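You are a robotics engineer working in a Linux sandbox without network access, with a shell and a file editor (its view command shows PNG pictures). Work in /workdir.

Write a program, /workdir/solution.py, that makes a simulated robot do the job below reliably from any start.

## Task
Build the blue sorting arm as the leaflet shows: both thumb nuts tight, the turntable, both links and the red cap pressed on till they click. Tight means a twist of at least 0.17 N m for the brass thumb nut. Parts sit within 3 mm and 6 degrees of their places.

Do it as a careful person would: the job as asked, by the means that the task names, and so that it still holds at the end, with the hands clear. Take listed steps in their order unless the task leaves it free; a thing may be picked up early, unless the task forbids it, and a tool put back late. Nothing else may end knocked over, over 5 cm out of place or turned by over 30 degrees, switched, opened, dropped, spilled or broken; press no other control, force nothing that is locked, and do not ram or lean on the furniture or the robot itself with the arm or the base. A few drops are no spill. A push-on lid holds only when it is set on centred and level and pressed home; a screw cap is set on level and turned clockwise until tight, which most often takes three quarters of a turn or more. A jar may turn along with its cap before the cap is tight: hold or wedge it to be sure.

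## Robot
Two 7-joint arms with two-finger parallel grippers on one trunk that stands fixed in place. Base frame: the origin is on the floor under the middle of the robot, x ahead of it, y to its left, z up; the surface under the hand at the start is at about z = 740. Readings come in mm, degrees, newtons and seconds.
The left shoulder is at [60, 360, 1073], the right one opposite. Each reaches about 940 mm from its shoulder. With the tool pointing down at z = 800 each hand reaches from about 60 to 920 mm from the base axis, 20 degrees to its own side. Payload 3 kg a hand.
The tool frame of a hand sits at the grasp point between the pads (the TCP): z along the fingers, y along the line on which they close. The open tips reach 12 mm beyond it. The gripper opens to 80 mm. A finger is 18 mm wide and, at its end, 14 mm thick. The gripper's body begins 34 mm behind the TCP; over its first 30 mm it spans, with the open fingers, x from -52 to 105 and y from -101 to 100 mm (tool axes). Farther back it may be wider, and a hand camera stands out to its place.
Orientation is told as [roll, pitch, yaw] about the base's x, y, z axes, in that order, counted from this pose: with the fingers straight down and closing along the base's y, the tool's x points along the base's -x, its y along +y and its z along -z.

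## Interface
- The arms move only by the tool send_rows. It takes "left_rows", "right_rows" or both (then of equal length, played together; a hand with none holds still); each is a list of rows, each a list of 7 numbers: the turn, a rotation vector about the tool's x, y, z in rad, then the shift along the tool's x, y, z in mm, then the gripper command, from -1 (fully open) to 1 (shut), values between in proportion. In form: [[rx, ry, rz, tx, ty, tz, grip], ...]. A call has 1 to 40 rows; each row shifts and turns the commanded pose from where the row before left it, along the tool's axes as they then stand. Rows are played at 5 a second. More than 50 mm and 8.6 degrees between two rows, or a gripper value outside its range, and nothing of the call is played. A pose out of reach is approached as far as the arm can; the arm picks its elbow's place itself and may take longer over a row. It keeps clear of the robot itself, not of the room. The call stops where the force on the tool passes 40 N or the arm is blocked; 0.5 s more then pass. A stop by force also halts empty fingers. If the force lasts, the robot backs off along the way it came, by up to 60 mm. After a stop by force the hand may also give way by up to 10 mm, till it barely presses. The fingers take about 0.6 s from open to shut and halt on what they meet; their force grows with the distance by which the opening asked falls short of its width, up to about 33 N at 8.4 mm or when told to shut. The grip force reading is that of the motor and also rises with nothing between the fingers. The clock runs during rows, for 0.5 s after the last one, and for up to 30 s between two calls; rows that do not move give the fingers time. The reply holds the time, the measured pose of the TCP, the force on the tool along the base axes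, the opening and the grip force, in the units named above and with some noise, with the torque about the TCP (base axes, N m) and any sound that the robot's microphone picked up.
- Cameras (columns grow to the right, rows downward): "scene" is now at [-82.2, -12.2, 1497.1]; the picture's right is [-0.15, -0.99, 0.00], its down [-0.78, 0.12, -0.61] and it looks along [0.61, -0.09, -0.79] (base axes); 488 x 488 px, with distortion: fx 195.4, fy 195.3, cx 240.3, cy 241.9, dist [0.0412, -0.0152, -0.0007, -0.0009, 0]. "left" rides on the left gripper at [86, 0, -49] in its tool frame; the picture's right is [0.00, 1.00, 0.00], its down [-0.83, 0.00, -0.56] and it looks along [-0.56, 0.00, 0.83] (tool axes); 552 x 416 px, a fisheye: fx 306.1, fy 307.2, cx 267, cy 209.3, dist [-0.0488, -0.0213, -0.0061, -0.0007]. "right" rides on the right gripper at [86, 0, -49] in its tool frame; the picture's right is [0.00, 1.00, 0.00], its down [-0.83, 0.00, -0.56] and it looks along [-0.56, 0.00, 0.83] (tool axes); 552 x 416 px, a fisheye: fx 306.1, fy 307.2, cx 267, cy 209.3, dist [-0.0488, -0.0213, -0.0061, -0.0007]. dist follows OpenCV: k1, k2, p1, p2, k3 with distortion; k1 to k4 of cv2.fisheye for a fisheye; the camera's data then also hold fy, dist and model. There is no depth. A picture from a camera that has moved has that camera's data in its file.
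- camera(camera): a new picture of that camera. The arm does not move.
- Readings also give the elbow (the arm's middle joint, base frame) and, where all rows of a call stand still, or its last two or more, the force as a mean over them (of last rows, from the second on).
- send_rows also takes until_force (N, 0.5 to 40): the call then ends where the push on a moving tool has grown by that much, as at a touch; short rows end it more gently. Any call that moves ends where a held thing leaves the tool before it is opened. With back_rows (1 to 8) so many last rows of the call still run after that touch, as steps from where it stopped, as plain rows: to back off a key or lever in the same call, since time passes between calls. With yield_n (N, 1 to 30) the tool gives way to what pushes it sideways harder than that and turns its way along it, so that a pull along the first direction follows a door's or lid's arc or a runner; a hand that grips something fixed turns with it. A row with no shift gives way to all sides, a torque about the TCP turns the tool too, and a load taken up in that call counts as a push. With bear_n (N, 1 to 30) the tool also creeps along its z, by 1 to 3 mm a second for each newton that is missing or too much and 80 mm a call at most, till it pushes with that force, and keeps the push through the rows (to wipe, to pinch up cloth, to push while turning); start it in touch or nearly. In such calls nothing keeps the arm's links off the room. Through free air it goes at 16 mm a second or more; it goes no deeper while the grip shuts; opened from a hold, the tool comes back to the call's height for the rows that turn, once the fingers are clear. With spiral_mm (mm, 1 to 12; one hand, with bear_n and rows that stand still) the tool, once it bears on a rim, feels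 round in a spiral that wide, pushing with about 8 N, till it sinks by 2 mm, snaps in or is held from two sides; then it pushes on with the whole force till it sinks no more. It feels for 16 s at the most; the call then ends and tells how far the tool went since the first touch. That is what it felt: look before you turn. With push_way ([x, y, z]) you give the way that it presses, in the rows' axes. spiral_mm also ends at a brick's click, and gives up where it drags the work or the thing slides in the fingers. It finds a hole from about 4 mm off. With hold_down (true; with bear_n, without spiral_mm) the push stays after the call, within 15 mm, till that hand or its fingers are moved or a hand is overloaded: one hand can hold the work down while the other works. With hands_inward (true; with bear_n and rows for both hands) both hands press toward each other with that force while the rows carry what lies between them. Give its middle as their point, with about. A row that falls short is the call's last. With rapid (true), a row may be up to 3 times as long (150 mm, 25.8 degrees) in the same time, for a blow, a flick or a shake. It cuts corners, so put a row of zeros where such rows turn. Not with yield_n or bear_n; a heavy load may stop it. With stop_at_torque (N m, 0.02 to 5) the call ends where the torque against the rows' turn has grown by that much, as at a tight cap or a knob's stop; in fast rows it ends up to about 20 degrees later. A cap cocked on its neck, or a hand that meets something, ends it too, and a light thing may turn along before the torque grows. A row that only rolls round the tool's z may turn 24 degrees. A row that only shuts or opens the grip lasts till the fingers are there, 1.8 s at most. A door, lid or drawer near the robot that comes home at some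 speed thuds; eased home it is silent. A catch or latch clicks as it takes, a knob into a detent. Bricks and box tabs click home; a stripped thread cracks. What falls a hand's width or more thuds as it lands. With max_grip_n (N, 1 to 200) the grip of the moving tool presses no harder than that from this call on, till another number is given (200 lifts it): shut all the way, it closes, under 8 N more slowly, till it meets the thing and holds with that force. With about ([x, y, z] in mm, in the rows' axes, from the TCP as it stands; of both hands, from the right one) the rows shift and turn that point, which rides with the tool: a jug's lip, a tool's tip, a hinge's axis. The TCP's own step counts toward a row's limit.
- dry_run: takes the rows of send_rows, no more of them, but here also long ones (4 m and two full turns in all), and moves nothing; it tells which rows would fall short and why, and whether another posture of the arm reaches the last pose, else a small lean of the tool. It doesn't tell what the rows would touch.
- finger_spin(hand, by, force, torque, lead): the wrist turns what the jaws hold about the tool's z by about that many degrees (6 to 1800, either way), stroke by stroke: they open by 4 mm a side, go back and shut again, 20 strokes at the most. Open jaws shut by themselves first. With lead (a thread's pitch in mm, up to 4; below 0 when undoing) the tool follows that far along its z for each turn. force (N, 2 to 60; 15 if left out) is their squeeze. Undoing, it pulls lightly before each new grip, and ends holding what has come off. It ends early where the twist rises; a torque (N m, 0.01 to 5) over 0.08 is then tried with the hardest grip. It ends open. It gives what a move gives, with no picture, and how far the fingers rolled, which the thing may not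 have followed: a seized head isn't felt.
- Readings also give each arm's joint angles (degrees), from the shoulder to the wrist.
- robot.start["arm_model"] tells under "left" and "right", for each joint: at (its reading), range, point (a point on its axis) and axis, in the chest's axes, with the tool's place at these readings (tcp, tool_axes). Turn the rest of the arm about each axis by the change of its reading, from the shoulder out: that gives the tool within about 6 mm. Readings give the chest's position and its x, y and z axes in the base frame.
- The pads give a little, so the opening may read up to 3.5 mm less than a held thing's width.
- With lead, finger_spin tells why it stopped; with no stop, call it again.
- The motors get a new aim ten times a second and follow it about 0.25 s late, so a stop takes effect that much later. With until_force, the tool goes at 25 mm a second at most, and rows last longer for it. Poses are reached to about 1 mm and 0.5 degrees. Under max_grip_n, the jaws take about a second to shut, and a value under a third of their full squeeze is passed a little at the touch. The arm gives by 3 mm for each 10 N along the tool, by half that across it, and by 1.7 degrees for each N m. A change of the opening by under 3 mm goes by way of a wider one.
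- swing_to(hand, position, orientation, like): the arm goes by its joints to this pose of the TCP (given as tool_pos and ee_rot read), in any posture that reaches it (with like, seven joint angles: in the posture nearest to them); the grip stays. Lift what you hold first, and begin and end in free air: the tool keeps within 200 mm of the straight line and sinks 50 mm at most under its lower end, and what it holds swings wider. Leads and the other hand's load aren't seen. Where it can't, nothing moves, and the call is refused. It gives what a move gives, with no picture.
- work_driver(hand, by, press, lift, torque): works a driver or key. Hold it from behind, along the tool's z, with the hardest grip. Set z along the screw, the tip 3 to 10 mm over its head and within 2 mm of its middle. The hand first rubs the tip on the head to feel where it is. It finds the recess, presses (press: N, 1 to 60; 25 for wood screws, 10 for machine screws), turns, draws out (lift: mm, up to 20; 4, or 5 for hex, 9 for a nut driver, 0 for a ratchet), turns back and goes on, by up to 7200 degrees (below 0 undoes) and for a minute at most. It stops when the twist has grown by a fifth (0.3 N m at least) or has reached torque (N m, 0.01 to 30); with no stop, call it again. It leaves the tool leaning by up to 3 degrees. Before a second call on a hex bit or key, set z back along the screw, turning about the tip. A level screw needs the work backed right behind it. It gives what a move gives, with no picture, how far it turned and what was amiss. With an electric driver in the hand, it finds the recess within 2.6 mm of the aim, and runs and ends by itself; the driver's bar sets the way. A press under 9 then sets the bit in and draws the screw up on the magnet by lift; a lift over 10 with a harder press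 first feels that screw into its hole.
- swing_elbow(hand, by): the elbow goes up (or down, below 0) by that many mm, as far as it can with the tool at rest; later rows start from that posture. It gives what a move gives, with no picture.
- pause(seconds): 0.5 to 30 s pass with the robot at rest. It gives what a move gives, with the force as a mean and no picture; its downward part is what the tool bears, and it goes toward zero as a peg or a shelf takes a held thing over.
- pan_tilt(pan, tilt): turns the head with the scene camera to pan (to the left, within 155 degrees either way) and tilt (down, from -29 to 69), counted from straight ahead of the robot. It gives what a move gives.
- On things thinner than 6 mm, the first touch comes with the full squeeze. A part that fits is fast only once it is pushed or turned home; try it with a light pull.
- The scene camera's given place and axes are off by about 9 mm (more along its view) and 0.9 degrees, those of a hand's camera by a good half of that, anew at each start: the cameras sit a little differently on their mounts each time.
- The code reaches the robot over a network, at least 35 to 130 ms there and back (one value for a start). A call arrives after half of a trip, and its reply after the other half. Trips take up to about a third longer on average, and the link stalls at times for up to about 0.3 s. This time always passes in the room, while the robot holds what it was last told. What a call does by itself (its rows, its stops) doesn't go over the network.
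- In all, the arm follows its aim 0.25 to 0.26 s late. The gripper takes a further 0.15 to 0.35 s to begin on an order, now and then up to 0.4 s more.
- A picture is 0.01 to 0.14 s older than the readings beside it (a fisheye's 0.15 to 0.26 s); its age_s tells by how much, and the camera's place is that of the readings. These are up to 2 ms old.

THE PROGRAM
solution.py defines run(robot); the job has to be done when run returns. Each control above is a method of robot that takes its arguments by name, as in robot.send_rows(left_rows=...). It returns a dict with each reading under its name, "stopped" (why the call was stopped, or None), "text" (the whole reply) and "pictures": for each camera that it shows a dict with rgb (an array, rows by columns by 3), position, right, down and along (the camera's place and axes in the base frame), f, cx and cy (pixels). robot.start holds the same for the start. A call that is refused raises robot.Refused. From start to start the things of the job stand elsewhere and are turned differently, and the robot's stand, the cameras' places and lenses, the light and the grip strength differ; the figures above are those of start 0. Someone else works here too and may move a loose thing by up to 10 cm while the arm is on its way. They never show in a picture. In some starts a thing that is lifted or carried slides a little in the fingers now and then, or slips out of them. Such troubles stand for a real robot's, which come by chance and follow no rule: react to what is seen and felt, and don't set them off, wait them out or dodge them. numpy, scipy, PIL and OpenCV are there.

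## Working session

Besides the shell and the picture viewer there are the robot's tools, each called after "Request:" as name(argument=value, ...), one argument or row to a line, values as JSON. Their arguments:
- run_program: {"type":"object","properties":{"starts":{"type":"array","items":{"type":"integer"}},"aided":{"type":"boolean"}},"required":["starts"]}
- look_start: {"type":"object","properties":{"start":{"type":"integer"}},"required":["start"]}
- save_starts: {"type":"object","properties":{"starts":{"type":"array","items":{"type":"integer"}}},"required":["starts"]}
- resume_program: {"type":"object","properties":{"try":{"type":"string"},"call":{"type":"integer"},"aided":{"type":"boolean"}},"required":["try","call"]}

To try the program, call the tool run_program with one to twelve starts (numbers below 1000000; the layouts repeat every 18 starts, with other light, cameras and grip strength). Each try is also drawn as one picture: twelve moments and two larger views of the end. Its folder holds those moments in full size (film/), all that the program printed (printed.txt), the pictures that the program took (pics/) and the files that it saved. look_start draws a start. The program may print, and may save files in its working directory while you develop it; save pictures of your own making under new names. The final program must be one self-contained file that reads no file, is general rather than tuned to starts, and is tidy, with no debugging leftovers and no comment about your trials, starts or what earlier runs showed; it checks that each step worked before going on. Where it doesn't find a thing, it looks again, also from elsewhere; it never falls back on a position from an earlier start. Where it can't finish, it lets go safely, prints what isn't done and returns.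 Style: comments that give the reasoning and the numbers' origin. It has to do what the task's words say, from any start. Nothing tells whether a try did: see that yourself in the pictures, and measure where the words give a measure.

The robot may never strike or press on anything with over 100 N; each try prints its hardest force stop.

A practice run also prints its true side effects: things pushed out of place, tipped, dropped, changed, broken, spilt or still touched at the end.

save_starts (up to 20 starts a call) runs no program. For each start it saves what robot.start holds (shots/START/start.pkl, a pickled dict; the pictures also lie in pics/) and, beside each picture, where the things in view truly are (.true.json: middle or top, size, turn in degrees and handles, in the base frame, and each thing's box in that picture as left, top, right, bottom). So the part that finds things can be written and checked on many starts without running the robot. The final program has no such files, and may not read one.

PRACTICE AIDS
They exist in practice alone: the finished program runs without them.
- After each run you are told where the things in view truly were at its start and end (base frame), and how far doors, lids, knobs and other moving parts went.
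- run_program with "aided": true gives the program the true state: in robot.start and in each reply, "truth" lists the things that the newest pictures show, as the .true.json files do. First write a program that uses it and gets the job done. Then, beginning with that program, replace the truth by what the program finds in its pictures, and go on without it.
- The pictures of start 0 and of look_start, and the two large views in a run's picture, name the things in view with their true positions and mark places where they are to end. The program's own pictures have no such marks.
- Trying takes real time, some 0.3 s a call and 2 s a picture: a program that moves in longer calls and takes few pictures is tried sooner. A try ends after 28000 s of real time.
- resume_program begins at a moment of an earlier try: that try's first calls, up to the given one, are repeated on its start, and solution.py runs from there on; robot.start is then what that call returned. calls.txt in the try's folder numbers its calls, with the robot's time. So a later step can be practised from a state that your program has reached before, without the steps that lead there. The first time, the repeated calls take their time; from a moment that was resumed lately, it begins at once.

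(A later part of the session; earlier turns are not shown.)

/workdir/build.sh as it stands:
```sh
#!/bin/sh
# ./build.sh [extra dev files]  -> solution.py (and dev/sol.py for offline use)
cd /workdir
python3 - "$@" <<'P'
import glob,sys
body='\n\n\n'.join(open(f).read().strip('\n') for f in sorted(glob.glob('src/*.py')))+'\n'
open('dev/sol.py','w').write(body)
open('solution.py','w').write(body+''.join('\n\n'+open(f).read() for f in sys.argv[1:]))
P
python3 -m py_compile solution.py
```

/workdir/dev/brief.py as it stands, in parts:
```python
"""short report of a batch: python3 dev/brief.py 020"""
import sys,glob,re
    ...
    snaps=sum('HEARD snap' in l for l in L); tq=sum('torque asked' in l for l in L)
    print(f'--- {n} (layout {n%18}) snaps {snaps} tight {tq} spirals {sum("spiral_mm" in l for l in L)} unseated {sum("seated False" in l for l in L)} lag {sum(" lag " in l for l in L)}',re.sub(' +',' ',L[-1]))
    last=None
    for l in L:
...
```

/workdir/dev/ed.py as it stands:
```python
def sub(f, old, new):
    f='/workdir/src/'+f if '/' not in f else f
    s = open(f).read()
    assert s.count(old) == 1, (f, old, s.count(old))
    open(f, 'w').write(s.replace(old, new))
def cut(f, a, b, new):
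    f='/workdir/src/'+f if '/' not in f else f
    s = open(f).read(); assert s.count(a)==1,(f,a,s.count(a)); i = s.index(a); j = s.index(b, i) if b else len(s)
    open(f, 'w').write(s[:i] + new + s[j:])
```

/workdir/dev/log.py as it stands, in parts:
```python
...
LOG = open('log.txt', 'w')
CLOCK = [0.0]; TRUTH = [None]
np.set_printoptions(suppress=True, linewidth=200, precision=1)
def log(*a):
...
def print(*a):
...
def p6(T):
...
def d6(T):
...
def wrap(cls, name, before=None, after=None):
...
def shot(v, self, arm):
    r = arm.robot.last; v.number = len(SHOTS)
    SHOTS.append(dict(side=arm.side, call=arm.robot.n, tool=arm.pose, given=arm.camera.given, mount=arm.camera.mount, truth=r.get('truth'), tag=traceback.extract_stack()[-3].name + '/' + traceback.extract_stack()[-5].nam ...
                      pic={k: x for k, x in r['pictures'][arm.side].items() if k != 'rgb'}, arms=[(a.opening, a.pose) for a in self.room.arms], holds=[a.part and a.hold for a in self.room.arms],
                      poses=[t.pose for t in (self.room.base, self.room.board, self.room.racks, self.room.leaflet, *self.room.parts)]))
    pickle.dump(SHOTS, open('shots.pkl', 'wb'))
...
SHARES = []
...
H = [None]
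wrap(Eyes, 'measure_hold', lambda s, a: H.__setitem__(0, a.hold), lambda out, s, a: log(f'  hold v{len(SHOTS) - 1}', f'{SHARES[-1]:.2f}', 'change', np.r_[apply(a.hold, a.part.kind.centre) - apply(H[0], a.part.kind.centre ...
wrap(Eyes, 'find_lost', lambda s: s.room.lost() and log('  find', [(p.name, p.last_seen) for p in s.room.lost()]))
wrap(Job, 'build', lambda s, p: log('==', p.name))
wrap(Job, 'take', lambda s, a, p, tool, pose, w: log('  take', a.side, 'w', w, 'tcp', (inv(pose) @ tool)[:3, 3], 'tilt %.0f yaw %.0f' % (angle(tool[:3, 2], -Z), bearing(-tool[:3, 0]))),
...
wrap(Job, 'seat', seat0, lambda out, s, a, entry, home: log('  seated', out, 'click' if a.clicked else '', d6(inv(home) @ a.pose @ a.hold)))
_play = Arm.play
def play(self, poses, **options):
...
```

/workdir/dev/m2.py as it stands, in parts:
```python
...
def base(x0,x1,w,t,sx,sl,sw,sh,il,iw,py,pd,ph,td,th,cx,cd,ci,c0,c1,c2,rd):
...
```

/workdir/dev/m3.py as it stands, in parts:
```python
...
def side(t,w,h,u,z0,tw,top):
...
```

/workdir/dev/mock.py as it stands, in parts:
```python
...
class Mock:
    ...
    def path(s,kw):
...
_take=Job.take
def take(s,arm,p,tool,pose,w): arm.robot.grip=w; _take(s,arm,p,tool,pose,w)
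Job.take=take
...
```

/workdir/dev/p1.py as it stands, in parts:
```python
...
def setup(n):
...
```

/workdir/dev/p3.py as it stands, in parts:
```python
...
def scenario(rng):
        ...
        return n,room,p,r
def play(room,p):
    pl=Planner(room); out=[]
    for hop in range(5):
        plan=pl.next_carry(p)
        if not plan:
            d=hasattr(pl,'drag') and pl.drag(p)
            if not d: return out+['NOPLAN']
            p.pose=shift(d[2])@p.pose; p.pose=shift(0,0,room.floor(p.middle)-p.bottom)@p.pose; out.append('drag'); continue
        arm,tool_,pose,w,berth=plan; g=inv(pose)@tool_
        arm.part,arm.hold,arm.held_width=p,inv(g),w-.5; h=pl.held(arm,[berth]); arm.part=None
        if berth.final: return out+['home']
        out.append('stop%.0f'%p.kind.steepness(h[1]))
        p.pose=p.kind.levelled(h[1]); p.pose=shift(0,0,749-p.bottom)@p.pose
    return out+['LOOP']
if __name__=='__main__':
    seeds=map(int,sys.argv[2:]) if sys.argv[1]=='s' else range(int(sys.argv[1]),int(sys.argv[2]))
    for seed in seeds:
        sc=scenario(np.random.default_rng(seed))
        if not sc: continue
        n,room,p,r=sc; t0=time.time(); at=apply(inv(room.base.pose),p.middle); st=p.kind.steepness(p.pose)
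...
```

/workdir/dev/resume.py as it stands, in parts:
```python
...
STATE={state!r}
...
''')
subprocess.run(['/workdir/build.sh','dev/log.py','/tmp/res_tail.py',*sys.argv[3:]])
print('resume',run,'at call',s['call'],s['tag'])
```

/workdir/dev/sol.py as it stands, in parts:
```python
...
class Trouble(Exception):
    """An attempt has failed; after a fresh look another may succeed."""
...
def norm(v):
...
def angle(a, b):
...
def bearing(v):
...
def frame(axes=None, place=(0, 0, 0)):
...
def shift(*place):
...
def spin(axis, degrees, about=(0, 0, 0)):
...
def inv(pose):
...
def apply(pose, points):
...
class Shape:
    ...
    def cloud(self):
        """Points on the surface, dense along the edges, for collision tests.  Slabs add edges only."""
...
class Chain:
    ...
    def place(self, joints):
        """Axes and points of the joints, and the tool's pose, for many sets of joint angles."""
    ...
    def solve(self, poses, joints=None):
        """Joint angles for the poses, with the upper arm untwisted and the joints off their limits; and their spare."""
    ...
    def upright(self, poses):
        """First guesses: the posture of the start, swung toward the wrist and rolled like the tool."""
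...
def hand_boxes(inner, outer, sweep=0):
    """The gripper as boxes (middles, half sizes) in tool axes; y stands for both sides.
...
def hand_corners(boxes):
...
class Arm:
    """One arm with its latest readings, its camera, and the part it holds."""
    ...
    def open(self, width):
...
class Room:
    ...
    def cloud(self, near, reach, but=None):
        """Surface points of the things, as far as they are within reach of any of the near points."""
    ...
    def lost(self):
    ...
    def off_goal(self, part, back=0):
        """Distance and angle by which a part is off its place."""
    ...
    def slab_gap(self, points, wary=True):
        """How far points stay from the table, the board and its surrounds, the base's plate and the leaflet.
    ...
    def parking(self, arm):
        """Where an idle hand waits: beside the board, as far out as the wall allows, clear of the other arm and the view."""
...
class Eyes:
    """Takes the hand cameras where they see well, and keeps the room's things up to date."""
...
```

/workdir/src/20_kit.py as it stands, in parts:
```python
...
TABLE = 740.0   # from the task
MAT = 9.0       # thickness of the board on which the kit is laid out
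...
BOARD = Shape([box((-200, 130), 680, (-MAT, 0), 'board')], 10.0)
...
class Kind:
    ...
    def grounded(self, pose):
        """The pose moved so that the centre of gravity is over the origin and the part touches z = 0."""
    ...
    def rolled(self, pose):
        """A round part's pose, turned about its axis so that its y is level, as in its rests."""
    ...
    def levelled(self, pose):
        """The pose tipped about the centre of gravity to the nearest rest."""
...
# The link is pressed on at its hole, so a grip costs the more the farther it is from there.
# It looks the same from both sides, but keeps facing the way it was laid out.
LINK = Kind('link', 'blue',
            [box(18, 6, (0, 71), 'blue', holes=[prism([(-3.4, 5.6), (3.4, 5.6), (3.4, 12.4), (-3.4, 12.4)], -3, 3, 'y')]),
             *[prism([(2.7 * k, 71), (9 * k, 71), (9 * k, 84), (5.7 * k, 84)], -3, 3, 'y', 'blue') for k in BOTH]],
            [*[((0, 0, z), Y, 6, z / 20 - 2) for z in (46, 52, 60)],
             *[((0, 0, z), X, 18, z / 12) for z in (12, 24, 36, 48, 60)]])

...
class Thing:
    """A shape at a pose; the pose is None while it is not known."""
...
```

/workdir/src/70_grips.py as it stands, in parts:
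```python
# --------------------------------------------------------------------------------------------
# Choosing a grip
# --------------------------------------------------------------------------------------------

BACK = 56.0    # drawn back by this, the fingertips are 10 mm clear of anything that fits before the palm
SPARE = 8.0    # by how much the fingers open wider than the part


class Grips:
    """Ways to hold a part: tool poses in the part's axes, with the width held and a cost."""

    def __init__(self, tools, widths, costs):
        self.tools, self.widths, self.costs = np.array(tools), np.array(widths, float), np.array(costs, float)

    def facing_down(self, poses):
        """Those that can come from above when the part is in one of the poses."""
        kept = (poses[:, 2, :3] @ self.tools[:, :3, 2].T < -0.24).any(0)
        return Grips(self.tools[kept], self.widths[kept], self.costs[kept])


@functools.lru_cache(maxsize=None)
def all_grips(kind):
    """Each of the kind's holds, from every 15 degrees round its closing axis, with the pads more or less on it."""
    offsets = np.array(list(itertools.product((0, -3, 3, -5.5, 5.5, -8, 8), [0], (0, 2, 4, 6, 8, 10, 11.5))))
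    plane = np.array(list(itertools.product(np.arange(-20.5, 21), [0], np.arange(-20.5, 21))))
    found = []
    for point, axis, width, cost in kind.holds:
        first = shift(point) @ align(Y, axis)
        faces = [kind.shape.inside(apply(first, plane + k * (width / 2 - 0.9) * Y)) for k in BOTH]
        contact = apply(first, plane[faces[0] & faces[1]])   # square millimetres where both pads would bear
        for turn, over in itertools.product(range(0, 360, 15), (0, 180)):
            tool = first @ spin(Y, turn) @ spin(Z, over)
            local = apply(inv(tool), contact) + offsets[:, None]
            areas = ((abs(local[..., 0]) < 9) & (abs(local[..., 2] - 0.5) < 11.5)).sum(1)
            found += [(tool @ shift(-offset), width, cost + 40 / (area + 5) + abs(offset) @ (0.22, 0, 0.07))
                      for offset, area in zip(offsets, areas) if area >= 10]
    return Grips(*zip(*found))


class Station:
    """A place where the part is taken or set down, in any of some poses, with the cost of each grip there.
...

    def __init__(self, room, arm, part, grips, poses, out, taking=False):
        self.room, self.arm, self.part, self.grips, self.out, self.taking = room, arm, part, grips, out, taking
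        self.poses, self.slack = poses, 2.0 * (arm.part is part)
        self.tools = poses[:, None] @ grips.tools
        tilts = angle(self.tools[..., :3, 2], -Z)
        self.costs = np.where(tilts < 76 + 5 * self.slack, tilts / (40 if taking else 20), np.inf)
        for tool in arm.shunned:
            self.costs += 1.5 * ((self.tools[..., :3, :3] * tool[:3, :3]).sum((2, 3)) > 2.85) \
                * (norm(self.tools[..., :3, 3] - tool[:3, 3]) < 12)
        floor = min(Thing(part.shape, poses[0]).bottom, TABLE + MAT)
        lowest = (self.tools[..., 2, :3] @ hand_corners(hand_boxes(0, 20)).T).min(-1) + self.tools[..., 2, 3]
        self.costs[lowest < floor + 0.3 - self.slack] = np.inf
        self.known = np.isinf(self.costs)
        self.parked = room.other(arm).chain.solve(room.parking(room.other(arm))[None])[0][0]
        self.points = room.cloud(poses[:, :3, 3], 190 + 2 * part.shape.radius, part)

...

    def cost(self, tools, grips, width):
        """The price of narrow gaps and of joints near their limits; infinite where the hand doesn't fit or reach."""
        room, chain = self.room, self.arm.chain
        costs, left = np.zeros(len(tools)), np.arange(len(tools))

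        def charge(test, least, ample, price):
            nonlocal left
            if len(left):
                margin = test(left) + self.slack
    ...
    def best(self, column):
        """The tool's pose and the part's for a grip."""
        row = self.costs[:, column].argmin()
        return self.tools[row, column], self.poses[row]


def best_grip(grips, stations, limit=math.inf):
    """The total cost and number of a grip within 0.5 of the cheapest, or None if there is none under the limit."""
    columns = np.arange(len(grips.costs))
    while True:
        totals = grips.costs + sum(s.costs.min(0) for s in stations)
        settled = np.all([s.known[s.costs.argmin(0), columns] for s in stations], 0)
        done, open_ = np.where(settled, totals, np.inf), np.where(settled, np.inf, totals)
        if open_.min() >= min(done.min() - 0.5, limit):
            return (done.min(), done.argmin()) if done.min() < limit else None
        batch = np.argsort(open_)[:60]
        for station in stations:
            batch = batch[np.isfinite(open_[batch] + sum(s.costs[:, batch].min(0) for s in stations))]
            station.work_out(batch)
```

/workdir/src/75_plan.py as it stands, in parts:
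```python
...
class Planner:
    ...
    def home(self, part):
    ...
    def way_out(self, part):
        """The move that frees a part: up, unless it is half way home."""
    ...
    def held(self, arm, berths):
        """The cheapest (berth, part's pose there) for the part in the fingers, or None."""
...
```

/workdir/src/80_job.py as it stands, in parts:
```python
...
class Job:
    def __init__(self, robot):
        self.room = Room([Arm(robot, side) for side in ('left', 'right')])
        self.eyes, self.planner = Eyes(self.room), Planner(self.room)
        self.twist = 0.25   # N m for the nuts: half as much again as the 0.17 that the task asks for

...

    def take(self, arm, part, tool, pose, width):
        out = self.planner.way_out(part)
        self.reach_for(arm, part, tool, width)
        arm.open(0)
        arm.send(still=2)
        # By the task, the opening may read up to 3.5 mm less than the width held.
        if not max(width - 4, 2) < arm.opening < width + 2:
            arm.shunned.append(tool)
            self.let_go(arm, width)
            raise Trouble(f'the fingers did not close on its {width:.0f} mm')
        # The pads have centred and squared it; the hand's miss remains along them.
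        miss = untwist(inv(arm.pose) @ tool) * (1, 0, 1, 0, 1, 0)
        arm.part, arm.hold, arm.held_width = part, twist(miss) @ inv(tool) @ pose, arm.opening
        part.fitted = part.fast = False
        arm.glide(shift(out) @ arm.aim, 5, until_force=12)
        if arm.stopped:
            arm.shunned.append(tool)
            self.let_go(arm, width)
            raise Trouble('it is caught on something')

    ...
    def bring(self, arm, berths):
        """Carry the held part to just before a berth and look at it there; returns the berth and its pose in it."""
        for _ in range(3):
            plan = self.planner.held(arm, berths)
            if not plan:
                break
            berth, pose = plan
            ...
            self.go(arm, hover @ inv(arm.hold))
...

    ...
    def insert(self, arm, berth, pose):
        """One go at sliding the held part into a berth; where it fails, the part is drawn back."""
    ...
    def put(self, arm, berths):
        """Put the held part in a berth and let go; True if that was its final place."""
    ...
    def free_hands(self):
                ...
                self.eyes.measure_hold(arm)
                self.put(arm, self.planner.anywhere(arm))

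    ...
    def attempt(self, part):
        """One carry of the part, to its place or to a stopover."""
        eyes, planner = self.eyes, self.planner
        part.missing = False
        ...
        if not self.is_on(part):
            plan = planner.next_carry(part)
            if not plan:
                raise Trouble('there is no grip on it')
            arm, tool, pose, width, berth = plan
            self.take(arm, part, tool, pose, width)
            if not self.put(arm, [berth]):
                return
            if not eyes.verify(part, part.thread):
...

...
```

```bash
cd /workdir && cp -r src src_v2 && python3 - <<'P'
import sys; sys.path.insert(0,'dev')
from ed import *
cut('70_grips.py','    def facing_down(self, poses):','@functools.lru_cache(maxsize=None)','''    def tilts(self, shape, poses, slack=0):
        """For each pose of the part and each grip, how far the hand leans; infinite if too far, or into the floor."""
        floor = min(Thing(shape, poses[0]).bottom, TABLE + MAT)
        ups, index = np.unique(poses[:, 2].round(5), axis=0, return_inverse=True)
        heights = (ups @ self.tools).swapaxes(0, 1)
        tilts = np.degrees(np.arccos(np.clip(-heights[..., 2], -1, 1)))
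        fits = tilts < 76 + 5 * slack
        lowest = (heights[fits, :3] @ hand_corners(hand_boxes(0, 20)).T).min(1) + heights[fits, 3]
        fits[fits] = lowest > floor + 0.3 - slack
        return np.where(fits, tilts, np.inf)[index.ravel()]

    def usable(self, shape, poses):
        kept = np.isfinite(self.tilts(shape, poses)).any(0)
        return Grips(self.tools[kept], self.widths[kept], self.costs[kept])


''')
cut('70_grips.py','    def __init__(self, room, arm, part, grips, poses, out, taking=False):','    def cost(self, tools, grips, width):','''    def __init__(self, room, arm, part, grips, poses, out, prices=0, taking=False):
        self.room, self.arm, self.part, self.grips, self.out, self.taking = room, arm, part, grips, out, taking
        self.poses, self.slack = poses, 2.0 * (arm.part is part)
        self.costs = grips.tilts(part.shape, poses, self.slack) / (40 if taking else 20) + np.reshape(prices, (-1, 1))
        for tool in arm.shunned:
            local = np.linalg.inv(poses) @ tool
            parallel = np.tensordot(local[:, :3, :3], grips.tools[:, :3, :3], [(1, 2)] * 2) > 2.85
            self.costs += 1.5 * parallel * (norm(local[:, None, :3, 3] - grips.tools[:, :3, 3]) < 12)
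        self.known = np.isinf(self.costs)

    @functools.cached_property
    def points(self):
        return self.room.cloud(self.poses[:, :3, 3], 190 + 2 * self.part.shape.radius, self.part)

    @functools.cached_property
    def parked(self):
        other = self.room.other(self.arm)
        return other.chain.solve(self.room.parking(other)[None])[0][0]

    def work_out(self, columns):
        """Replace the best guesses for some grips by their true costs."""
        rows = np.argsort(np.where(self.known[:, columns], np.inf, self.costs[:, columns]), 0)[:12]
        rows, columns = (a[~self.known[rows, columns]] for a in np.broadcast_arrays(rows, columns))
        self.known[rows, columns] = True
        for width in np.unique(self.grips.widths[columns]):
            which = self.grips.widths[columns] == width
            grips = self.grips.tools[columns[which]]
            self.costs[rows[which], columns[which]] += self.cost(self.poses[rows[which]] @ grips, grips, width)

''')
sub('70_grips.py','''        row = self.costs[:, column].argmin()
        return self.tools[row, column], self.poses[row]''','''        pose = self.poses[self.costs[:, column].argmin()]
        return pose @ self.grips.tools[column], pose''')
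sub('70_grips.py','''        if open_.min() >= min(done.min() - 0.5, limit):
            return (done.min(), done.argmin()) if done.min() < limit else None
        batch = np.argsort(open_)[:60]
        for station in stations:
            batch = batch[np.isfinite(open_[batch] + sum(s.costs[:, batch].min(0) for s in stations))]
''','''        best = done.min(initial=math.inf)
        if open_.min(initial=math.inf) >= min(best - 0.5, limit):
            return (best, done.argmin()) if best < limit else None
        batch = np.argsort(open_)[:60]
        for station in stations:
            batch = batch[~settled[batch] & (grips.costs[batch] + sum(s.costs[:, batch].min(0) for s in stations) < limit)]
''')
open('src/75_plan.py','w').write('''# --------------------------------------------------------------------------------------------
# Planning a carry
# --------------------------------------------------------------------------------------------

YAWS = np.array([spin(Z, yaw) for yaw in range(0, 360, 30)])
HOVER = 26.0   # room under a carried part when it is looked at, enough for one that has slid in the fingers

# pose: the part's, as the grip takes it, which may be any that looks alike.
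Carry = collections.namedtuple('Carry', 'cost arm tool pose width berth')


class Berth:
    """Where a part is to be put: its poses there with their prices, the way in, and for how far it is guided."""

    def __init__(self, poses, prices=0, way=-Z, lead=0, final=False):
        self.poses, self.prices, self.way, self.lead, self.final = poses, prices, way, lead, final

    def station(self, room, arm, part, grips):
        return Station(room, arm, part, grips, self.poses, -self.way * (self.lead + HOVER), self.prices)


class Planner:
    """Plans for one part, as the room stands now."""

    def __init__(self, room, part):
        self.room, self.part, self.kind = room, part, part.kind
        # A link looks the same from both sides, but unless it has fallen it keeps facing as it was laid out.
        self.alike = self.kind.alike[:1 if self.kind is LINK and self.kind.steepness(part.pose) < 45 else None]
        goal = room.goal(part, part.thread)
        self.home = Berth(goal @ self.alike, 0, goal[:3, :3] @ part.place[:3, :3].T @ part.way,
                          part.lead - part.thread, final=True)
        # The move that frees it: up, unless it is half way home.
        self.out = (HOVER + 20) * (-self.home.way if room.off_goal(part)[0] < part.lead + 2 else Z)

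    @functools.cached_property
    def spots(self):
        """Level places on the board and beside it, with room for a leaning hand and in easy reach; near ones first."""
        room, radius = self.room, self.part.shape.radius
        grid = np.array(list(itertools.product(range(-200, 101, 10), range(-520, 481, 10), [0])), float)
        edge = (abs(grid - BOARD.middle) - (BOARD.high - BOARD.low) / 2)[:, :2].max(1)
        grid[edge > 0, 2] = -MAT
        grid = apply(room.board.pose, grid[(abs(edge) > radius + 10) & (grid[:, 0] > radius - 210)])
        grid = grid[room.slab_gap(grid + (radius + 5) * Z, False) > radius + 4]
        points = room.cloud(grid, 250, self.part)
        free = cKDTree(points[points[:, 2] > TABLE + MAT + 1, :2]).query(grid[:, :2])[0] - radius
        stretch = np.min([abs(norm(grid - arm.chain.shoulder) - 600) for arm in room.arms], 0)
        worth, found = np.where(free > 10, np.minimum(free, 110) - 0.2 * stretch, -np.inf), []
        while len(found) < 4 and np.isfinite(worth.max()):
            found.append(grid[worth.argmax()])
            worth[norm(grid - found[-1]) < 150] = -np.inf
        return sorted(found, key=lambda spot: norm(spot - self.part.middle))

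    def stopover(self, spot, rest, yaws=YAWS):
        """A berth on the floor.  The hand can't tilt far there, so the part may be let go leaning, if it falls back."""
        kind, leans = self.kind, [(X, 0)]
        corners, height = apply(rest, kind.shape.corners), apply(rest, kind.centre)[2]
        for toward in (X, -X, Y, -Y):
            tipping = math.degrees(math.atan((corners[corners[:, 2] < 0.5] @ toward).max() / height))
            leans += [(np.cross(Z, toward), lean) for lean in (8, 16, 24) if lean < 0.7 * tipping]
        poses = shift(spot) @ yaws[:, None] @ np.array([kind.grounded(spin(*lean) @ rest) for lean in leans])
        return Berth(poses.reshape(-1, 4, 4), np.tile([lean / 8 for _, lean in leans], len(yaws)))

    def rests(self, steepest):
        return sorted((r for r in self.kind.rests if self.kind.steepness(r) <= steepest), key=self.kind.steepness)

    def racks(self):
        return [] if self.part.rack is None else [Berth(self.room.board.pose @ self.part.rack @ self.alike, 1, lead=20)]

    def uprighter(self, pose, spots):
        """Berths in which the part would stand clearly more upright than at a pose."""
        steepest = self.kind.steepness(pose) - 35
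        return self.racks() * (steepest > 0) + [self.stopover(spot, rest) for rest in self.rests(steepest) for spot in spots]

    def carry(self, pose, berths, limit=math.inf):
        """The cheapest carry from a pose to one of the berths, or None."""
        room, part, plan, poses = self.room, self.part, None, pose @ self.alike
        grips = all_grips(self.kind).usable(part.shape, poses)
        for arm in sorted(room.arms, key=lambda arm: norm(pose[:3, 3] - arm.chain.shoulder)):
            taking = Station(room, arm, part, grips, poses, self.out, taking=True)
            for berth in berths:
                if found := best_grip(grips, [taking, berth.station(room, arm, part, grips)], limit):
                    plan, limit = Carry(found[0], arm, *taking.best(found[1]), grips.widths[found[1]], berth), found[0] - 0.3
        return plan

    def detour(self, steepest):
        """A carry to a stopover, with the part so turned there that the next carry takes it home or more upright."""
        for rest, spot in itertools.product(self.rests(steepest), self.spots):
            onward, plan, limit = [self.home, *self.uprighter(rest, [spot])], None, math.inf
            for yaws in [YAWS] if self.kind.round and abs(rest[2, 2]) > 0.99 else YAWS[:, None]:
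                berth = self.stopover(spot, rest, yaws)
                if (first := self.carry(self.part.pose, [berth], limit - 3)) \\
                        and (second := self.carry(berth.poses[0], onward, limit - first.cost)):
                    plan, limit = first, first.cost + second.cost - 0.5
            if plan:
                return plan
        return None

    def next_carry(self):
        """Straight home if a fair grip allows it; else to a place where the part stands more upright, or more freely."""
        pose, steepness = self.part.pose, self.kind.steepness(self.part.pose)
        return (self.carry(pose, [self.home], 9) or self.carry(pose, self.uprighter(pose, []), 9)
                or self.detour(steepness - 35) or self.carry(pose, [self.home])
                or self.carry(pose, self.uprighter(pose, self.spots)) or self.detour(steepness + 20))

    def anywhere(self):
        """Berths for the part in the fingers; at worst it is put down as it hangs, from a little height."""
        berths = self.racks()
        hanging = self.kind.grounded(frame(self.part.pose[:3, :3]))
        for i, spot in enumerate(self.spots):
            for rest in self.kind.rests:
                berths.append(self.stopover(spot, rest))
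                berths[-1].prices += i + self.kind.steepness(rest) / 20
            berths += [Berth(shift(spot + height * Z) @ YAWS @ hanging, 10 + i + height) for height in (0, 8, 20)]
        return berths


def berthing(room, arm, berths):
    """The cheapest (berth, part's pose there) for the part in the fingers, or None."""
    grips, plan, limit = Grips([inv(arm.hold)], [round(arm.held_width + 0.5)], [0]), None, math.inf
    for berth in berths:
        station = berth.station(room, arm, arm.part, grips)
        if found := best_grip(grips, [station], limit):
            limit, plan = found[0], (berth, station.best(0)[1])
    return plan
''')
sub('20_kit.py','''# It looks the same from both sides, but keeps facing the way it was laid out.
''','')
sub('20_kit.py','''for z in (12, 24, 36, 48, 60)]])''','''for z in (12, 24, 36, 48, 60)]], spins=2)''')
sub('80_job.py','self.eyes, self.planner = Eyes(self.room), Planner(self.room)','self.eyes = Eyes(self.room)')
sub('80_job.py','''    def take(self, arm, part, tool, pose, width):
        out = self.planner.way_out(part)
''','''    def take(self, part, carry, out):
        _, arm, tool, pose, width, _ = carry
''')
sub('80_job.py','self.planner.held(arm, berths)','berthing(self.room, arm, berths)')
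sub('80_job.py','self.planner.anywhere(arm)','Planner(self.room, arm.part).anywhere()')
sub('80_job.py','eyes, planner = self.eyes, self.planner','eyes = self.eyes')
sub('80_job.py','''            plan = planner.next_carry(part)
            if not plan:
                raise Trouble('there is no grip on it')
            arm, tool, pose, width, berth = plan
            self.take(arm, part, tool, pose, width)
            if not self.put(arm, [berth]):
''','''            planner = Planner(self.room, part)
            carry = planner.next_carry()
            if not carry:
                raise Trouble('there is no grip on it')
            self.take(part, carry, planner.out)
            if not self.put(carry.arm, [carry.berth]):
''')
sub('dev/mock.py',"def take(s,arm,p,tool,pose,w): arm.robot.grip=w; _take(s,arm,p,tool,pose,w)","def take(s,p,c,out): c.arm.robot.grip=c.width; _take(s,p,c,out)")
cut('dev/p3.py','def play(room,p):',"if __name__",'''def play(room,p):
    out=[]
    for hop in range(6):
        pl=Planner(room,p); t0=time.time(); plan=pl.next_carry()
        if not plan:
            d=hasattr(pl,'drag') and pl.drag()
            if not d: return out+['NOPLAN']
            p.pose=shift(d[2])@p.pose; p.pose=shift(0,0,room.floor(p.middle)-p.bottom)@p.pose; out.append('drag'); continue
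        cost,arm,tool_,pose,w,berth=plan; g=inv(pose)@tool_
        arm.part,arm.hold,arm.held_width=p,inv(g),w-.5; h=berthing(room,arm,[berth]); arm.part=None
        tag='%s w%.0f %d>%d c%.0f %.0fs'%(arm.side[0],w,angle(tool_[:3,2],-Z),angle((h[1]@g)[:3,2],-Z),cost,time.time()-t0)
        if berth.final: return out+['home '+tag]
        at=apply(inv(room.base.pose),h[1][:3,3])
        out.append(('rack' if berth.lead else 'stop%.0f@%d,%d'%(p.kind.steepness(h[1]),at[0],at[1]))+' '+tag)
        p.pose=h[1]
        if not berth.lead:
            p.pose=p.kind.levelled(h[1]); p.pose=p.kind.rolled(shift(0,0,room.floor(p.middle)-p.bottom)@p.pose)
    return out+['LOOP']
''')
cut('dev/p1.py',"if __name__","",'')
open('dev/p4.py','w').write('''"""plan every part of the layouts: python3 p4.py N.."""
from p3 import *
for n in map(int,sys.argv[1:]):
    room=setup(n); print('layout',n,[p.name for p in room.lost()])
    for p in room.parts:
        o=play(room,p)
        if len(o)>1 or 'home' not in o[0] or float(o[0].split(' c')[1].split()[0])>7: print('   ',p.name,o,flush=True)
        p.pose=room.goal(p); p.fitted=True
''')
P
./build.sh && cd dev && export OMP_NUM_THREADS=1 OPENBLAS_NUM_THREADS=1 && (time python3 p4.py 16 10 3 > /tmp/a.txt 2>&1 & time python3 p4.py 5 7 9 > /tmp/b.txt 2>&1; wait); cat /tmp/a.txt /tmp/b.txt
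```

```text
layout 16 []
Traceback (most recent call last):
  File "/workdir/dev/p4.py", line 6, in <module>
    o=play(room,p)
  File "/workdir/dev/p3.py", line 23, in play
    pl=Planner(room,p); t0=time.time(); plan=pl.next_carry()
                                             ~~~~~~~~~~~~~^^
  File "/workdir/dev/sol.py", line 1923, in next_carry
    return (self.carry(pose, [self.home], 9) or self.carry(pose, self.uprighter(pose, []), 9)
                                                                 ~~~~~~~~~~~~~~^^^^^^^^^^
  File "/workdir/dev/sol.py", line 1894, in uprighter
    return self.racks() * (steepest > 0) + [self.stopover(spot, rest) for rest in self.rests(steepest) for spot in spots]
           ~~~~~~~~~~~~~^~~~~~~~~~~~~~~~
TypeError: can't multiply sequence by non-int of type 'numpy.bool'
layout 5 []
Traceback (most recent call last):
  File "/workdir/dev/p4.py", line 6, in <module>
    o=play(room,p)
  File "/workdir/dev/p3.py", line 23, in play
    pl=Planner(room,p); t0=time.time(); plan=pl.next_carry()
                                             ~~~~~~~~~~~~~^^
  File "/workdir/dev/sol.py", line 1923, in next_carry
    return (self.carry(pose, [self.home], 9) or self.carry(pose, self.uprighter(pose, []), 9)
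                                                                 ~~~~~~~~~~~~~~^^^^^^^^^^
  File "/workdir/dev/sol.py", line 1894, in uprighter
    return self.racks() * (steepest > 0) + [self.stopover(spot, rest) for rest in self.rests(steepest) for spot in spots]
           ~~~~~~~~~~~~~^~~~~~~~~~~~~~~~
TypeError: can't multiply sequence by non-int of type 'numpy.bool'
real	0m0.986s
user	0m0.787s
sys	0m0.070s

real	0m6.724s
user	0m6.319s
sys	0m0.269s
```

```bash
cd /workdir && python3 - <<'P'
import sys; sys.path.insert(0,'dev')
from ed import *
sub('75_plan.py',"""        return self.racks() * (steepest > 0) + [self.stopover(spot, rest) for rest in self.rests(steepest) for spot in spots]""",
"""        return [self.stopover(spot, rest) for rest in self.rests(steepest) for spot in spots] + (self.racks() if steepest > 0 else [])""")
P
./build.sh && cd dev && export OMP_NUM_THREADS=1 OPENBLAS_NUM_THREADS=1 && (time python3 p4.py 16 10 3 > /tmp/a.txt 2>&1 & time python3 p4.py 5 7 9 > /tmp/b.txt 2>&1; wait); cat /tmp/a.txt /tmp/b.txt
```

```text
layout 16 []
    red cap ['stop90@-156,-200 r w13 3>0 c6 11s', 'home r w16 14>74 c8 1s']
layout 10 []
    red cap ['stop180@10,-379 r w16 0>0 c5 5s', 'stop114@4,-380 r w16 44>21 c8 5s', 'home r w16 15>74 c8 1s']
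layout 3 []
layout 5 []
    large servo ['stop8@-149,472 l w54 15>67 c8 1s', 'home l w20 0>0 c1 0s']
layout 7 []
    large servo ['stop16@10,458 l w54 44>29 c11 2s', 'home l w20 0>0 c1 0s']
    right thumb nut ['stop90@-125,472 l w24 0>0 c6 13s', 'home l w24 45>44 c5 0s']
layout 9 []
real	0m39.985s
user	0m39.550s
sys	0m0.240s

real	0m44.561s
user	1m22.910s
sys	0m0.672s
```

```bash
cd /workdir/dev && export OMP_NUM_THREADS=1 OPENBLAS_NUM_THREADS=1 && (timeout 560 python3 p3.py 0 100 > /tmp/a.txt 2>&1 & timeout 560 python3 p3.py 100 200 > /tmp/b.txt 2>&1; wait); cat /tmp/a.txt /tmp/b.txt | cut -c1-220 | grep -v "\['home"; cat /tmp/a.txt /tmp/b.txt | wc -l
```

```text
1 L 8 left small servo rest 5 steep 180 [21. 45. 22.] ['NOPLAN'] 31s
2 L 15 turntable rest 1 steep 90 [  47. -122.   28.] ['stop16@98,-460 r w13 15>59 c11 1s', 'home r w56 0>0 c1 0s'] 1s
3 L 14 clamp plate rest 1 steep 90 [-51.  32.  26.] ['NOPLAN'] 27s
4 L 13 red cap rest 1 steep 90 [-167.  253.    8.] ['stop90@-106,454 l w13 0>0 c7 7s', 'home l w16 15>74 c8 0s'] 7s
6 L 8 left small servo rest 3 steep 90 [-4. 86. 19.] ['stop16@-55,411 l w37 15>58 c11 2s', 'home l w13 0>0 c2 0s'] 2s
11 L 2 left thumb nut rest 2 steep 180 [-220. -239.   -2.] ['NOPLAN'] 1s
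14 L 2 wooden head rest 1 steep 90 [80. 96. 13.] ['stop16@76,447 l w26 45>29 c8 3s', 'home l w26 0>0 c1 0s'] 3s
16 L 9 bridge rest 1 steep 148 [ -20. -286.   10.] ['NOPLAN'] 1s
20 L 16 turntable rest 2 steep 180 [ 118. -140.   10.] ['NOPLAN'] 70s
22 L 13 right side plate rest 1 steep 90 [52. 54. 32.] ['stop16@34,456 l w5 0>73 c10 10s', 'home l w48 0>0 c1 0s'] 10s
23 L 0 left link rest 1 steep 90 [-21. 150.   9.] ['stop106@22,478 l w6 15>1 c5 13s', 'home l w6 15>74 c6 0s'] 13s
24 L 6 right side plate rest 1 steep 90 [-67.  19.  32.] ['stop16@-143,-190 r w5 0>73 c9 2s', 'home r w48 0>0 c1 0s'] 2s
25 L 9 left thumb nut rest 2 steep 180 [-125.   57.   15.] ['stop98@-159,468 l w24 30>52 c7 4s', 'home l w24 44>45 c5 0s'] 4s
26 L 15 right small servo rest 3 steep 90 [88. 38. 11.] ['stop24@88,444 l w37 15>50 c13 3s', 'home l w13 0>0 c3 0s'] 3s
28 L 11 wooden head rest 1 steep 90 [112.  22.  13.] ['stop24@-153,-300 r w26 15>50 c8 4s', 'home r w26 0>0 c1 0s'] 5s
29 L 16 large servo rest 3 steep 90 [ 97. -59.  10.] ['stop16@90,-435 r w54 15>59 c12 1s', 'home r w20 0>0 c1 0s'] 1s
30 L 1 right thumb nut rest 2 steep 180 [-12. -72.  15.] ['stop106@43,-424 r w24 15>59 c10 2s', 'home r w24 30>59 c7 0s'] 2s
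32 L 15 left thumb nut rest 2 steep 180 [ 99. -62.   7.] ['stop106@19,-418 r w24 15>59 c9 2s', 'home r w24 44>45 c6 0s'] 2s
33 L 15 right small servo rest 2 steep 90 [  56. -112.   18.] ['stop90@30,-405 r w29 15>15 c6 17s', 'stop16@25,-422 r w23 45>29 c8 2s', 'home r w13 0>0 c2 0s'] 19s
37 L 2 left link rest 1 steep 90 [ 33. 104.   9.] ['NOPLAN'] 14s
38 L 4 right small servo rest 1 steep 64 [-51. -43.  22.] ['NOPLAN'] 53s
39 L 17 left small servo rest 1 steep 64 [-49. -32.  22.] ['NOPLAN'] 50s
41 L 11 red cap rest 2 steep 180 [-82. -73.  14.] ['stop98@-145,-303 r w16 59>22 c8 6s', 'stop24@-141,-302 r w16 44>21 c7 1s', 'home r w16 0>0 c2 1s'] 8s
42 L 1 electromagnet rest 1 steep 90 [  39. -279.   10.] ['NOPLAN'] 11s
44 L 12 clamp plate rest 1 steep 90 [44. 34. 26.] ['NOPLAN'] 39s
45 L 16 bridge rest 1 steep 148 [-85. -47.  18.] ['NOPLAN'] 4s
48 L 2 left side plate rest 1 steep 90 [81. 43. 32.] ['stop24@71,454 l w5 0>65 c10 4s', 'home l w48 0>0 c1 0s'] 4s
51 L 6 red cap rest 2 steep 180 [-41. -18.  14.] ['NOPLAN'] 12s
52 L 17 bridge rest 1 steep 148 [-60.  31.  18.] ['NOPLAN'] 4s
53 L 13 large servo rest 4 steep 90 [-47. -61.  18.] ['stop90@-8,-421 r w40 15>15 c6 13s', 'stop8@-19,-402 r w54 45>37 c8 0s', 'home r w20 0>0 c1 0s'] 13s
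55 L 17 wooden head rest 1 steep 90 [-30. -68.  21.] ['stop90@-160,-285 r w30 30>30 c8 49s', 'home r w26 15>74 c5 0s'] 50s
56 L 6 left link rest 0 steep 90 [34. 30. 11.] ['NOPLAN'] 13s
58 L 9 turntable rest 1 steep 90 [-76. -44.  36.] ['stop16@0,-438 r w13 15>58 c11 2s', 'home r w56 0>0 c1 0s'] 2s
100 L 13 wooden head rest 0 steep 0 [-80. -53.  23.] ['NOPLAN'] 57s
101 L 5 red cap rest 2 steep 180 [ -17. -140.    6.] ['stop114@-155,-200 r w16 15>51 c8 6s', 'home r w16 15>74 c8 1s'] 7s
104 L 12 wooden head rest 1 steep 90 [-126.  -25.   21.] ['stop90@-70,425 l w30 59>30 c8 57s', 'home l w26 15>75 c5 0s'] 58s
105 L 5 right link rest 1 steep 90 [ 88. -18.   9.] ['NOPLAN'] 14s
106 L 9 red cap rest 1 steep 90 [44. 27. 16.] ['NOPLAN'] 24s
107 L 1 right link rest 1 steep 90 [ 100. -135.    9.] ['NOPLAN'] 16s
110 L 10 forearm rest 1 steep 158 [ -89. -183.    2.] ['NOPLAN'] 8s
111 L 8 left thumb nut rest 2 steep 180 [-36.  65.  15.] ['stop106@-66,434 l w24 15>59 c11 2s', 'home l w24 44>45 c5 0s'] 2s
112 L 3 clamp plate rest 0 steep 0 [118. 200.   3.] ['NOPLAN'] 3s
113 L 5 clamp plate rest 1 steep 90 [-123.   54.   26.] ['NOPLAN'] 52s
114 L 2 left link rest 1 steep 90 [ 51. 116.   9.] ['NOPLAN'] 13s
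115 L 11 left link rest 1 steep 90 [-39.  -1.  17.] ['NOPLAN'] 20s
116 L 4 left thumb nut rest 1 steep 90 [113.   6.  12.] ['stop90@-102,445 r w14 0>30 c9 52s', 'home l w24 45>44 c6 0s'] 52s
118 L 7 forearm rest 1 steep 158 [-50. 267.   2.] ['NOPLAN'] 68s
119 L 7 red cap rest 1 steep 90 [-178.  175.    8.] ['stop90@25,443 l w13 15>15 c8 13s', 'home l w16 15>74 c8 0s'] 13s
124 L 15 electromagnet rest 1 steep 90 [56. 99. 10.] ['NOPLAN'] 26s
126 L 5 large servo rest 0 steep 0 [128.  49.  24.] ['NOPLAN'] 108s
86
```

```bash
cd /workdir/dev && export OMP_NUM_THREADS=1 OPENBLAS_NUM_THREADS=1 && cat > p5.py <<'P'
"""why no grip: python3 p5.py seed"""
from p3 import *
import sol
for seed in map(int,sys.argv[1:]):
    n,room,p,r=scenario(np.random.default_rng(seed)); pl=Planner(room,p)
    print(seed,p.name,'at',p.middle,'rel',apply(inv(room.base.pose),p.middle),'axis',p.pose[:3,2].round(1).tolist(),'spots',[apply(inv(room.base.pose),s) for s in pl.spots])
    poses=p.pose@pl.alike; G=all_grips(p.kind).usable(p.shape,poses); print('  grips',len(G.costs))
    for arm in room.arms:
        st=Station(room,arm,p,G,poses,pl.out,taking=True)
        for i in range(0,len(G.costs),200): st.work_out(np.arange(i,min(i+200,len(G.costs))))
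        c=st.costs.min(0); ok=np.isfinite(c)
        T=np.array([st.best(i)[0] for i in np.nonzero(ok)[0]]).reshape(-1,4,4)
        print('  ',arm.side,'takeable',ok.sum(),sorted({(int(w),int(round(a/15)*15)) for w,a in zip(G.widths[ok],angle(-G.tools[ok][:,:3,2],Z))}))
        for name,b in [('home',pl.home)]+[('up',b) for b in pl.uprighter(p.pose,pl.spots[:1])]:
            s2=b.station(room,arm,p,G); g=np.isfinite(s2.costs.min(0))
            print('      ',name,'prefilter',g.sum(),'both',(g&ok).sum(),best_grip(G,[st,s2]))
P
python3 p5.py 42 124 126 107 20
```

```text
42 electromagnet at [ 659. -374.  759.] rel [  39. -279.   10.] axis [1.0, -0.2, 0.0] spots [array([  50., -440.,   -9.]), array([-100., -460.,   -9.]), array([ 90., 460.,  -9.]), array([-60., 460.,  -9.])]
  grips 1720
   left takeable 0 []
       home prefilter 538 both 0 None
       up prefilter 546 both 0 None
   right takeable 0 []
       home prefilter 538 both 0 None
       up prefilter 546 both 0 None
124 electromagnet at [676.  54. 759.] rel [56. 99. 10.] axis [0.9, -0.4, 0.0] spots [array([-60., 420.,  -9.]), array([ 80., 480.,  -9.]), array([  30., -430.,   -9.]), array([-100., -520.,   -9.])]
  grips 1720
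   left takeable 0 []
       home prefilter 538 both 0 None
       up prefilter 546 both 0 None
   right takeable 0 []
       home prefilter 538 both 0 None
       up prefilter 546 both 0 None
126 large servo at [798. 104. 773.] rel [128.  49.  24.] axis [-0.0, 0.0, 1.0] spots [array([ 10., 480.,  -9.]), array([-140.,  470.,   -9.]), array([  30., -460.,   -9.]), array([-120., -510.,   -9.])]
  grips 2402
   left takeable 0 []
       home prefilter 2402 both 0 None
   right takeable 0 []
       home prefilter 2402 both 0 None
107 right link at [ 720. -230.  758.] rel [ 100. -135.    9.] axis [0.9, -0.5, 0.0] spots [array([  50., -450.,   -9.]), array([-100., -460.,   -9.]), array([ 90., 470.,  -9.]), array([-60., 460.,  -9.])]
  grips 1524
   left takeable 0 []
       home prefilter 552 both 0 None
       up prefilter 240 both 0 None
   right takeable 0 []
       home prefilter 552 both 0 None
       up prefilter 240 both 0 None
20 turntable at [ 688. -135.  759.] rel [ 118. -140.   10.] axis [-0.0, 0.0, -1.0] spots [array([ 100., -410.,   -9.]), array([ -10., -520.,   -9.]), array([ 70., 460.,  -9.]), array([-80., 460.,  -9.])]
  grips 950
   left takeable 28 [(56, 165)]
       home prefilter 0 both 0 None
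       up prefilter 0 both 0 None
       up prefilter 20 both 0 None
   right takeable 326 [(56, 165), (56, 180)]
       home prefilter 0 both 0 None
       up prefilter 0 both 0 None
       up prefilter 20 both 0 None
```

```bash
cd /workdir && python3 - <<'P'
import sys; sys.path.insert(0,'dev')
from ed import *
f='dev/log.py'
cut(f,"wrap(Job, 'build'","_play = Arm.play",'''wrap(Job, 'advance', lambda s, p: log('==', p.name, f'#{s.room.arms[0].robot.n}'))
wrap(Job, 'take', lambda s, p, c, out: log('  take', c.arm.side, 'w', c.width, 'tcp', (inv(c.pose) @ c.tool)[:3, 3], 'tilt %.0f yaw %.0f cost %.1f' % (angle(c.tool[:3, 2], -Z), bearing(-c.tool[:3, 0]), c.cost),
                                          'home' if c.berth.final else f'STOPOVER {c.berth.poses[0][:3, 3]} steep {p.kind.steepness(c.berth.poses[0]):.0f}'),
     lambda out, s, p, c, o: log('  taken o', c.arm.opening, 'miss', d6(c.arm.hold @ inv(inv(c.tool) @ c.pose))))
wrap(Job, 'seat', lambda s, a, entry, home: log('  seat at', p6(home @ a.hold), 'tilt %.0f' % angle(a.pose[:3, 2], -Z), f'#{a.robot.n}'),
     lambda out, s, a, entry, home: log(f'  seated short {out:.1f}', 'click' if a.clicked else '', d6(inv(home @ a.hold) @ a.pose @ a.hold)))
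wrap(Job, 'press', None, lambda out, s, a, home, way: log('  pressed', 'click' if a.clicked else 'NO CLICK', d6(inv(home @ a.hold) @ a.pose @ a.hold)))
wrap(Job, 'insert', None, lambda out, s, a, berth, pose: out or log('  INSERT FAILED'))
wrap(Job, 'lower', None, lambda out, s, a, pose: log('  lowered', d6(inv(pose) @ a.pose @ a.hold), 'tilt %.0f' % angle(a.pose[:3, 2], -Z)))
wrap(Arm, 'swing', None, lambda out, s, q: log('      swing', s.side, out, np.degrees(q).round(), s.stopped))
wrap(Eyes, 'shown', None, lambda out, s, p, v: out[0] < 0.55 and out[1] > 60 and log('      shown', p.name, f'{out[0]:.2f} {out[1]:.0f}'))
def succeeds(what, action, *arguments):
    try: action(*arguments)
    except Exception as fault:
        print(f'{what}: {fault}')
        if not isinstance(fault, Trouble): log('Error', traceback.format_exc())
        return False
    return True
''')
sub(f,"poses=[t.pose for t in","flags=[(p.fitted, p.fast) for p in self.room.parts], poses=[t.pose for t in")
sub(f,"f'{SHARES[-1]:.2f}', 'change'","np.round(SHARES[-3:], 2).tolist(), 'change'")
sub(f,"H = [None]\nwrap(Eyes, 'measure_hold', lambda s, a: H.__setitem__(0, a.hold)","H = [None]\nwrap(Eyes, 'measure_hold', lambda s, a: (H.__setitem__(0, a.hold), SHARES.clear())")
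sub('dev/brief.py','''unseated {sum("seated False" in l for l in L)}''','''unseated {sum("INSERT FAILED" in l for l in L)} stopovers {sum("STOPOVER" in l for l in L)} swings {sum(" swing " in l for l in L)}''')
P
cat dev/resume.py; ./build.sh dev/log.py && cd dev && export OMP_NUM_THREADS=1 OPENBLAS_NUM_THREADS=1 && (python3 mock.py 16 7 > /tmp/a.txt 2>&1 & python3 mock.py 10 5 > /tmp/b.txt 2>&1; wait); cat /tmp/a.txt /tmp/b.txt; python3 -m pyflakes sol.py
```

```text
"""python3 dev/resume.py 020_start18 90 dev/x.py -> solution.py that restores the state at picture 90 and calls experiment(job)"""
import sys,pickle,base64,subprocess,numpy as np
run,i=sys.argv[1],int(sys.argv[2]); n=int(run.split('start')[1])
S=pickle.load(open(f'/workdir/runs/{run}/shots.pkl','rb')); s=S[i]
st=pickle.load(open(f'/workdir/shots/{n%18}/start.pkl','rb'))
L=lambda a: None if a is None else np.asarray(a).tolist()
cams={side:next(x for x in S[i::-1]+S if x['side']==side) for side in ('left','right')}
state=dict(start={k:v for k,v in st.items() if k not in('pictures','text')},
  cams={k:dict(pic={a:L(b) for a,b in c['pic'].items() if a in('f','fy','cx','cy','dist','right','down','along','position')},given=L(c['given']),mount=L(c['mount'])) for k,c in cams.items()},
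  poses=[L(p) for p in s['poses']],holds=[L(h) for h in s['holds']],fitted=s.get('fitted'),call=s['call'])
open('/tmp/res_tail.py','w').write(f'''
STATE={state!r}
def restore(robot):
    robot.n = STATE['call']
    now = robot.pause(seconds=0.5)
    robot.start = dict(STATE['start'], **{{k: v for k, v in now.items() if k != 'pictures'}})
    robot.start['pictures'] = {{k: dict(c['pic'], rgb=np.zeros((416, 552, 3))) for k, c in STATE['cams'].items()}}
    job = Job(robot); room = job.room
    for t, p in zip((room.base, room.board, room.racks, room.leaflet, *room.parts), STATE['poses']):
        t.pose = None if p is None else np.array(p)
    for arm, h in zip(room.arms, STATE['holds']):
        arm.camera.given, arm.camera.mount = (np.array(STATE['cams'][arm.side][k]) for k in ('given', 'mount'))
        if h is not None:
            arm.hold, arm.held_width, arm.asked = np.array(h), arm.opening, 0
            arm.part = room.parts[[i for i, p in enumerate(room.parts) if p.pose is None or apart(p.pose, room.base.pose @ p.place, p.kind.centre)[0] > 8][0]]
    for i, p in enumerate(room.parts):
        p.fitted = STATE['fitted'][i] if STATE['fitted'] else p.pose is not None and apart(p.pose, room.base.pose @ p.place, p.kind.centre)[0] < 5
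    job.eyes.active = min(room.arms, key=lambda a: norm(a.pose[:3, 3] - room.base.middle))
    return job
def _run(robot):
    experiment(restore(robot))
''')
subprocess.run(['/workdir/build.sh','dev/log.py','/tmp/res_tail.py',*sys.argv[3:]])
print('resume',run,'at call',s['call'],s['tag'])
layout 16 left [] t 740 calls 471 pics 120 swings 9 q3 48 cpu 29
layout 7 left [] t 755 calls 482 pics 124 swings 6 q3 44 cpu 32
    red cap the right hand has no clear way there
layout 10 left [] t 758 calls 480 pics 126 swings 3 q3 41 cpu 32
layout 5 left [] t 705 calls 446 pics 120 swings 0 q3 46 cpu 18
python3.13: No module named pyflakes
```

```bash
cd /workdir && python3 - <<'P'
import sys; sys.path.insert(0,'dev')
from ed import *
f='dev/resume.py'
sub(f,"fitted=s.get('fitted')","fitted=s.get('flags')")
sub(f,"        p.fitted = STATE['fitted'][i] if STATE['fitted'] else p.pose","        if STATE['fitted']: p.fitted, p.fast = STATE['fitted'][i]; continue\n        p.fitted = p.pose")
P
./build.sh dev/log.py
```

```text
(no output)
```

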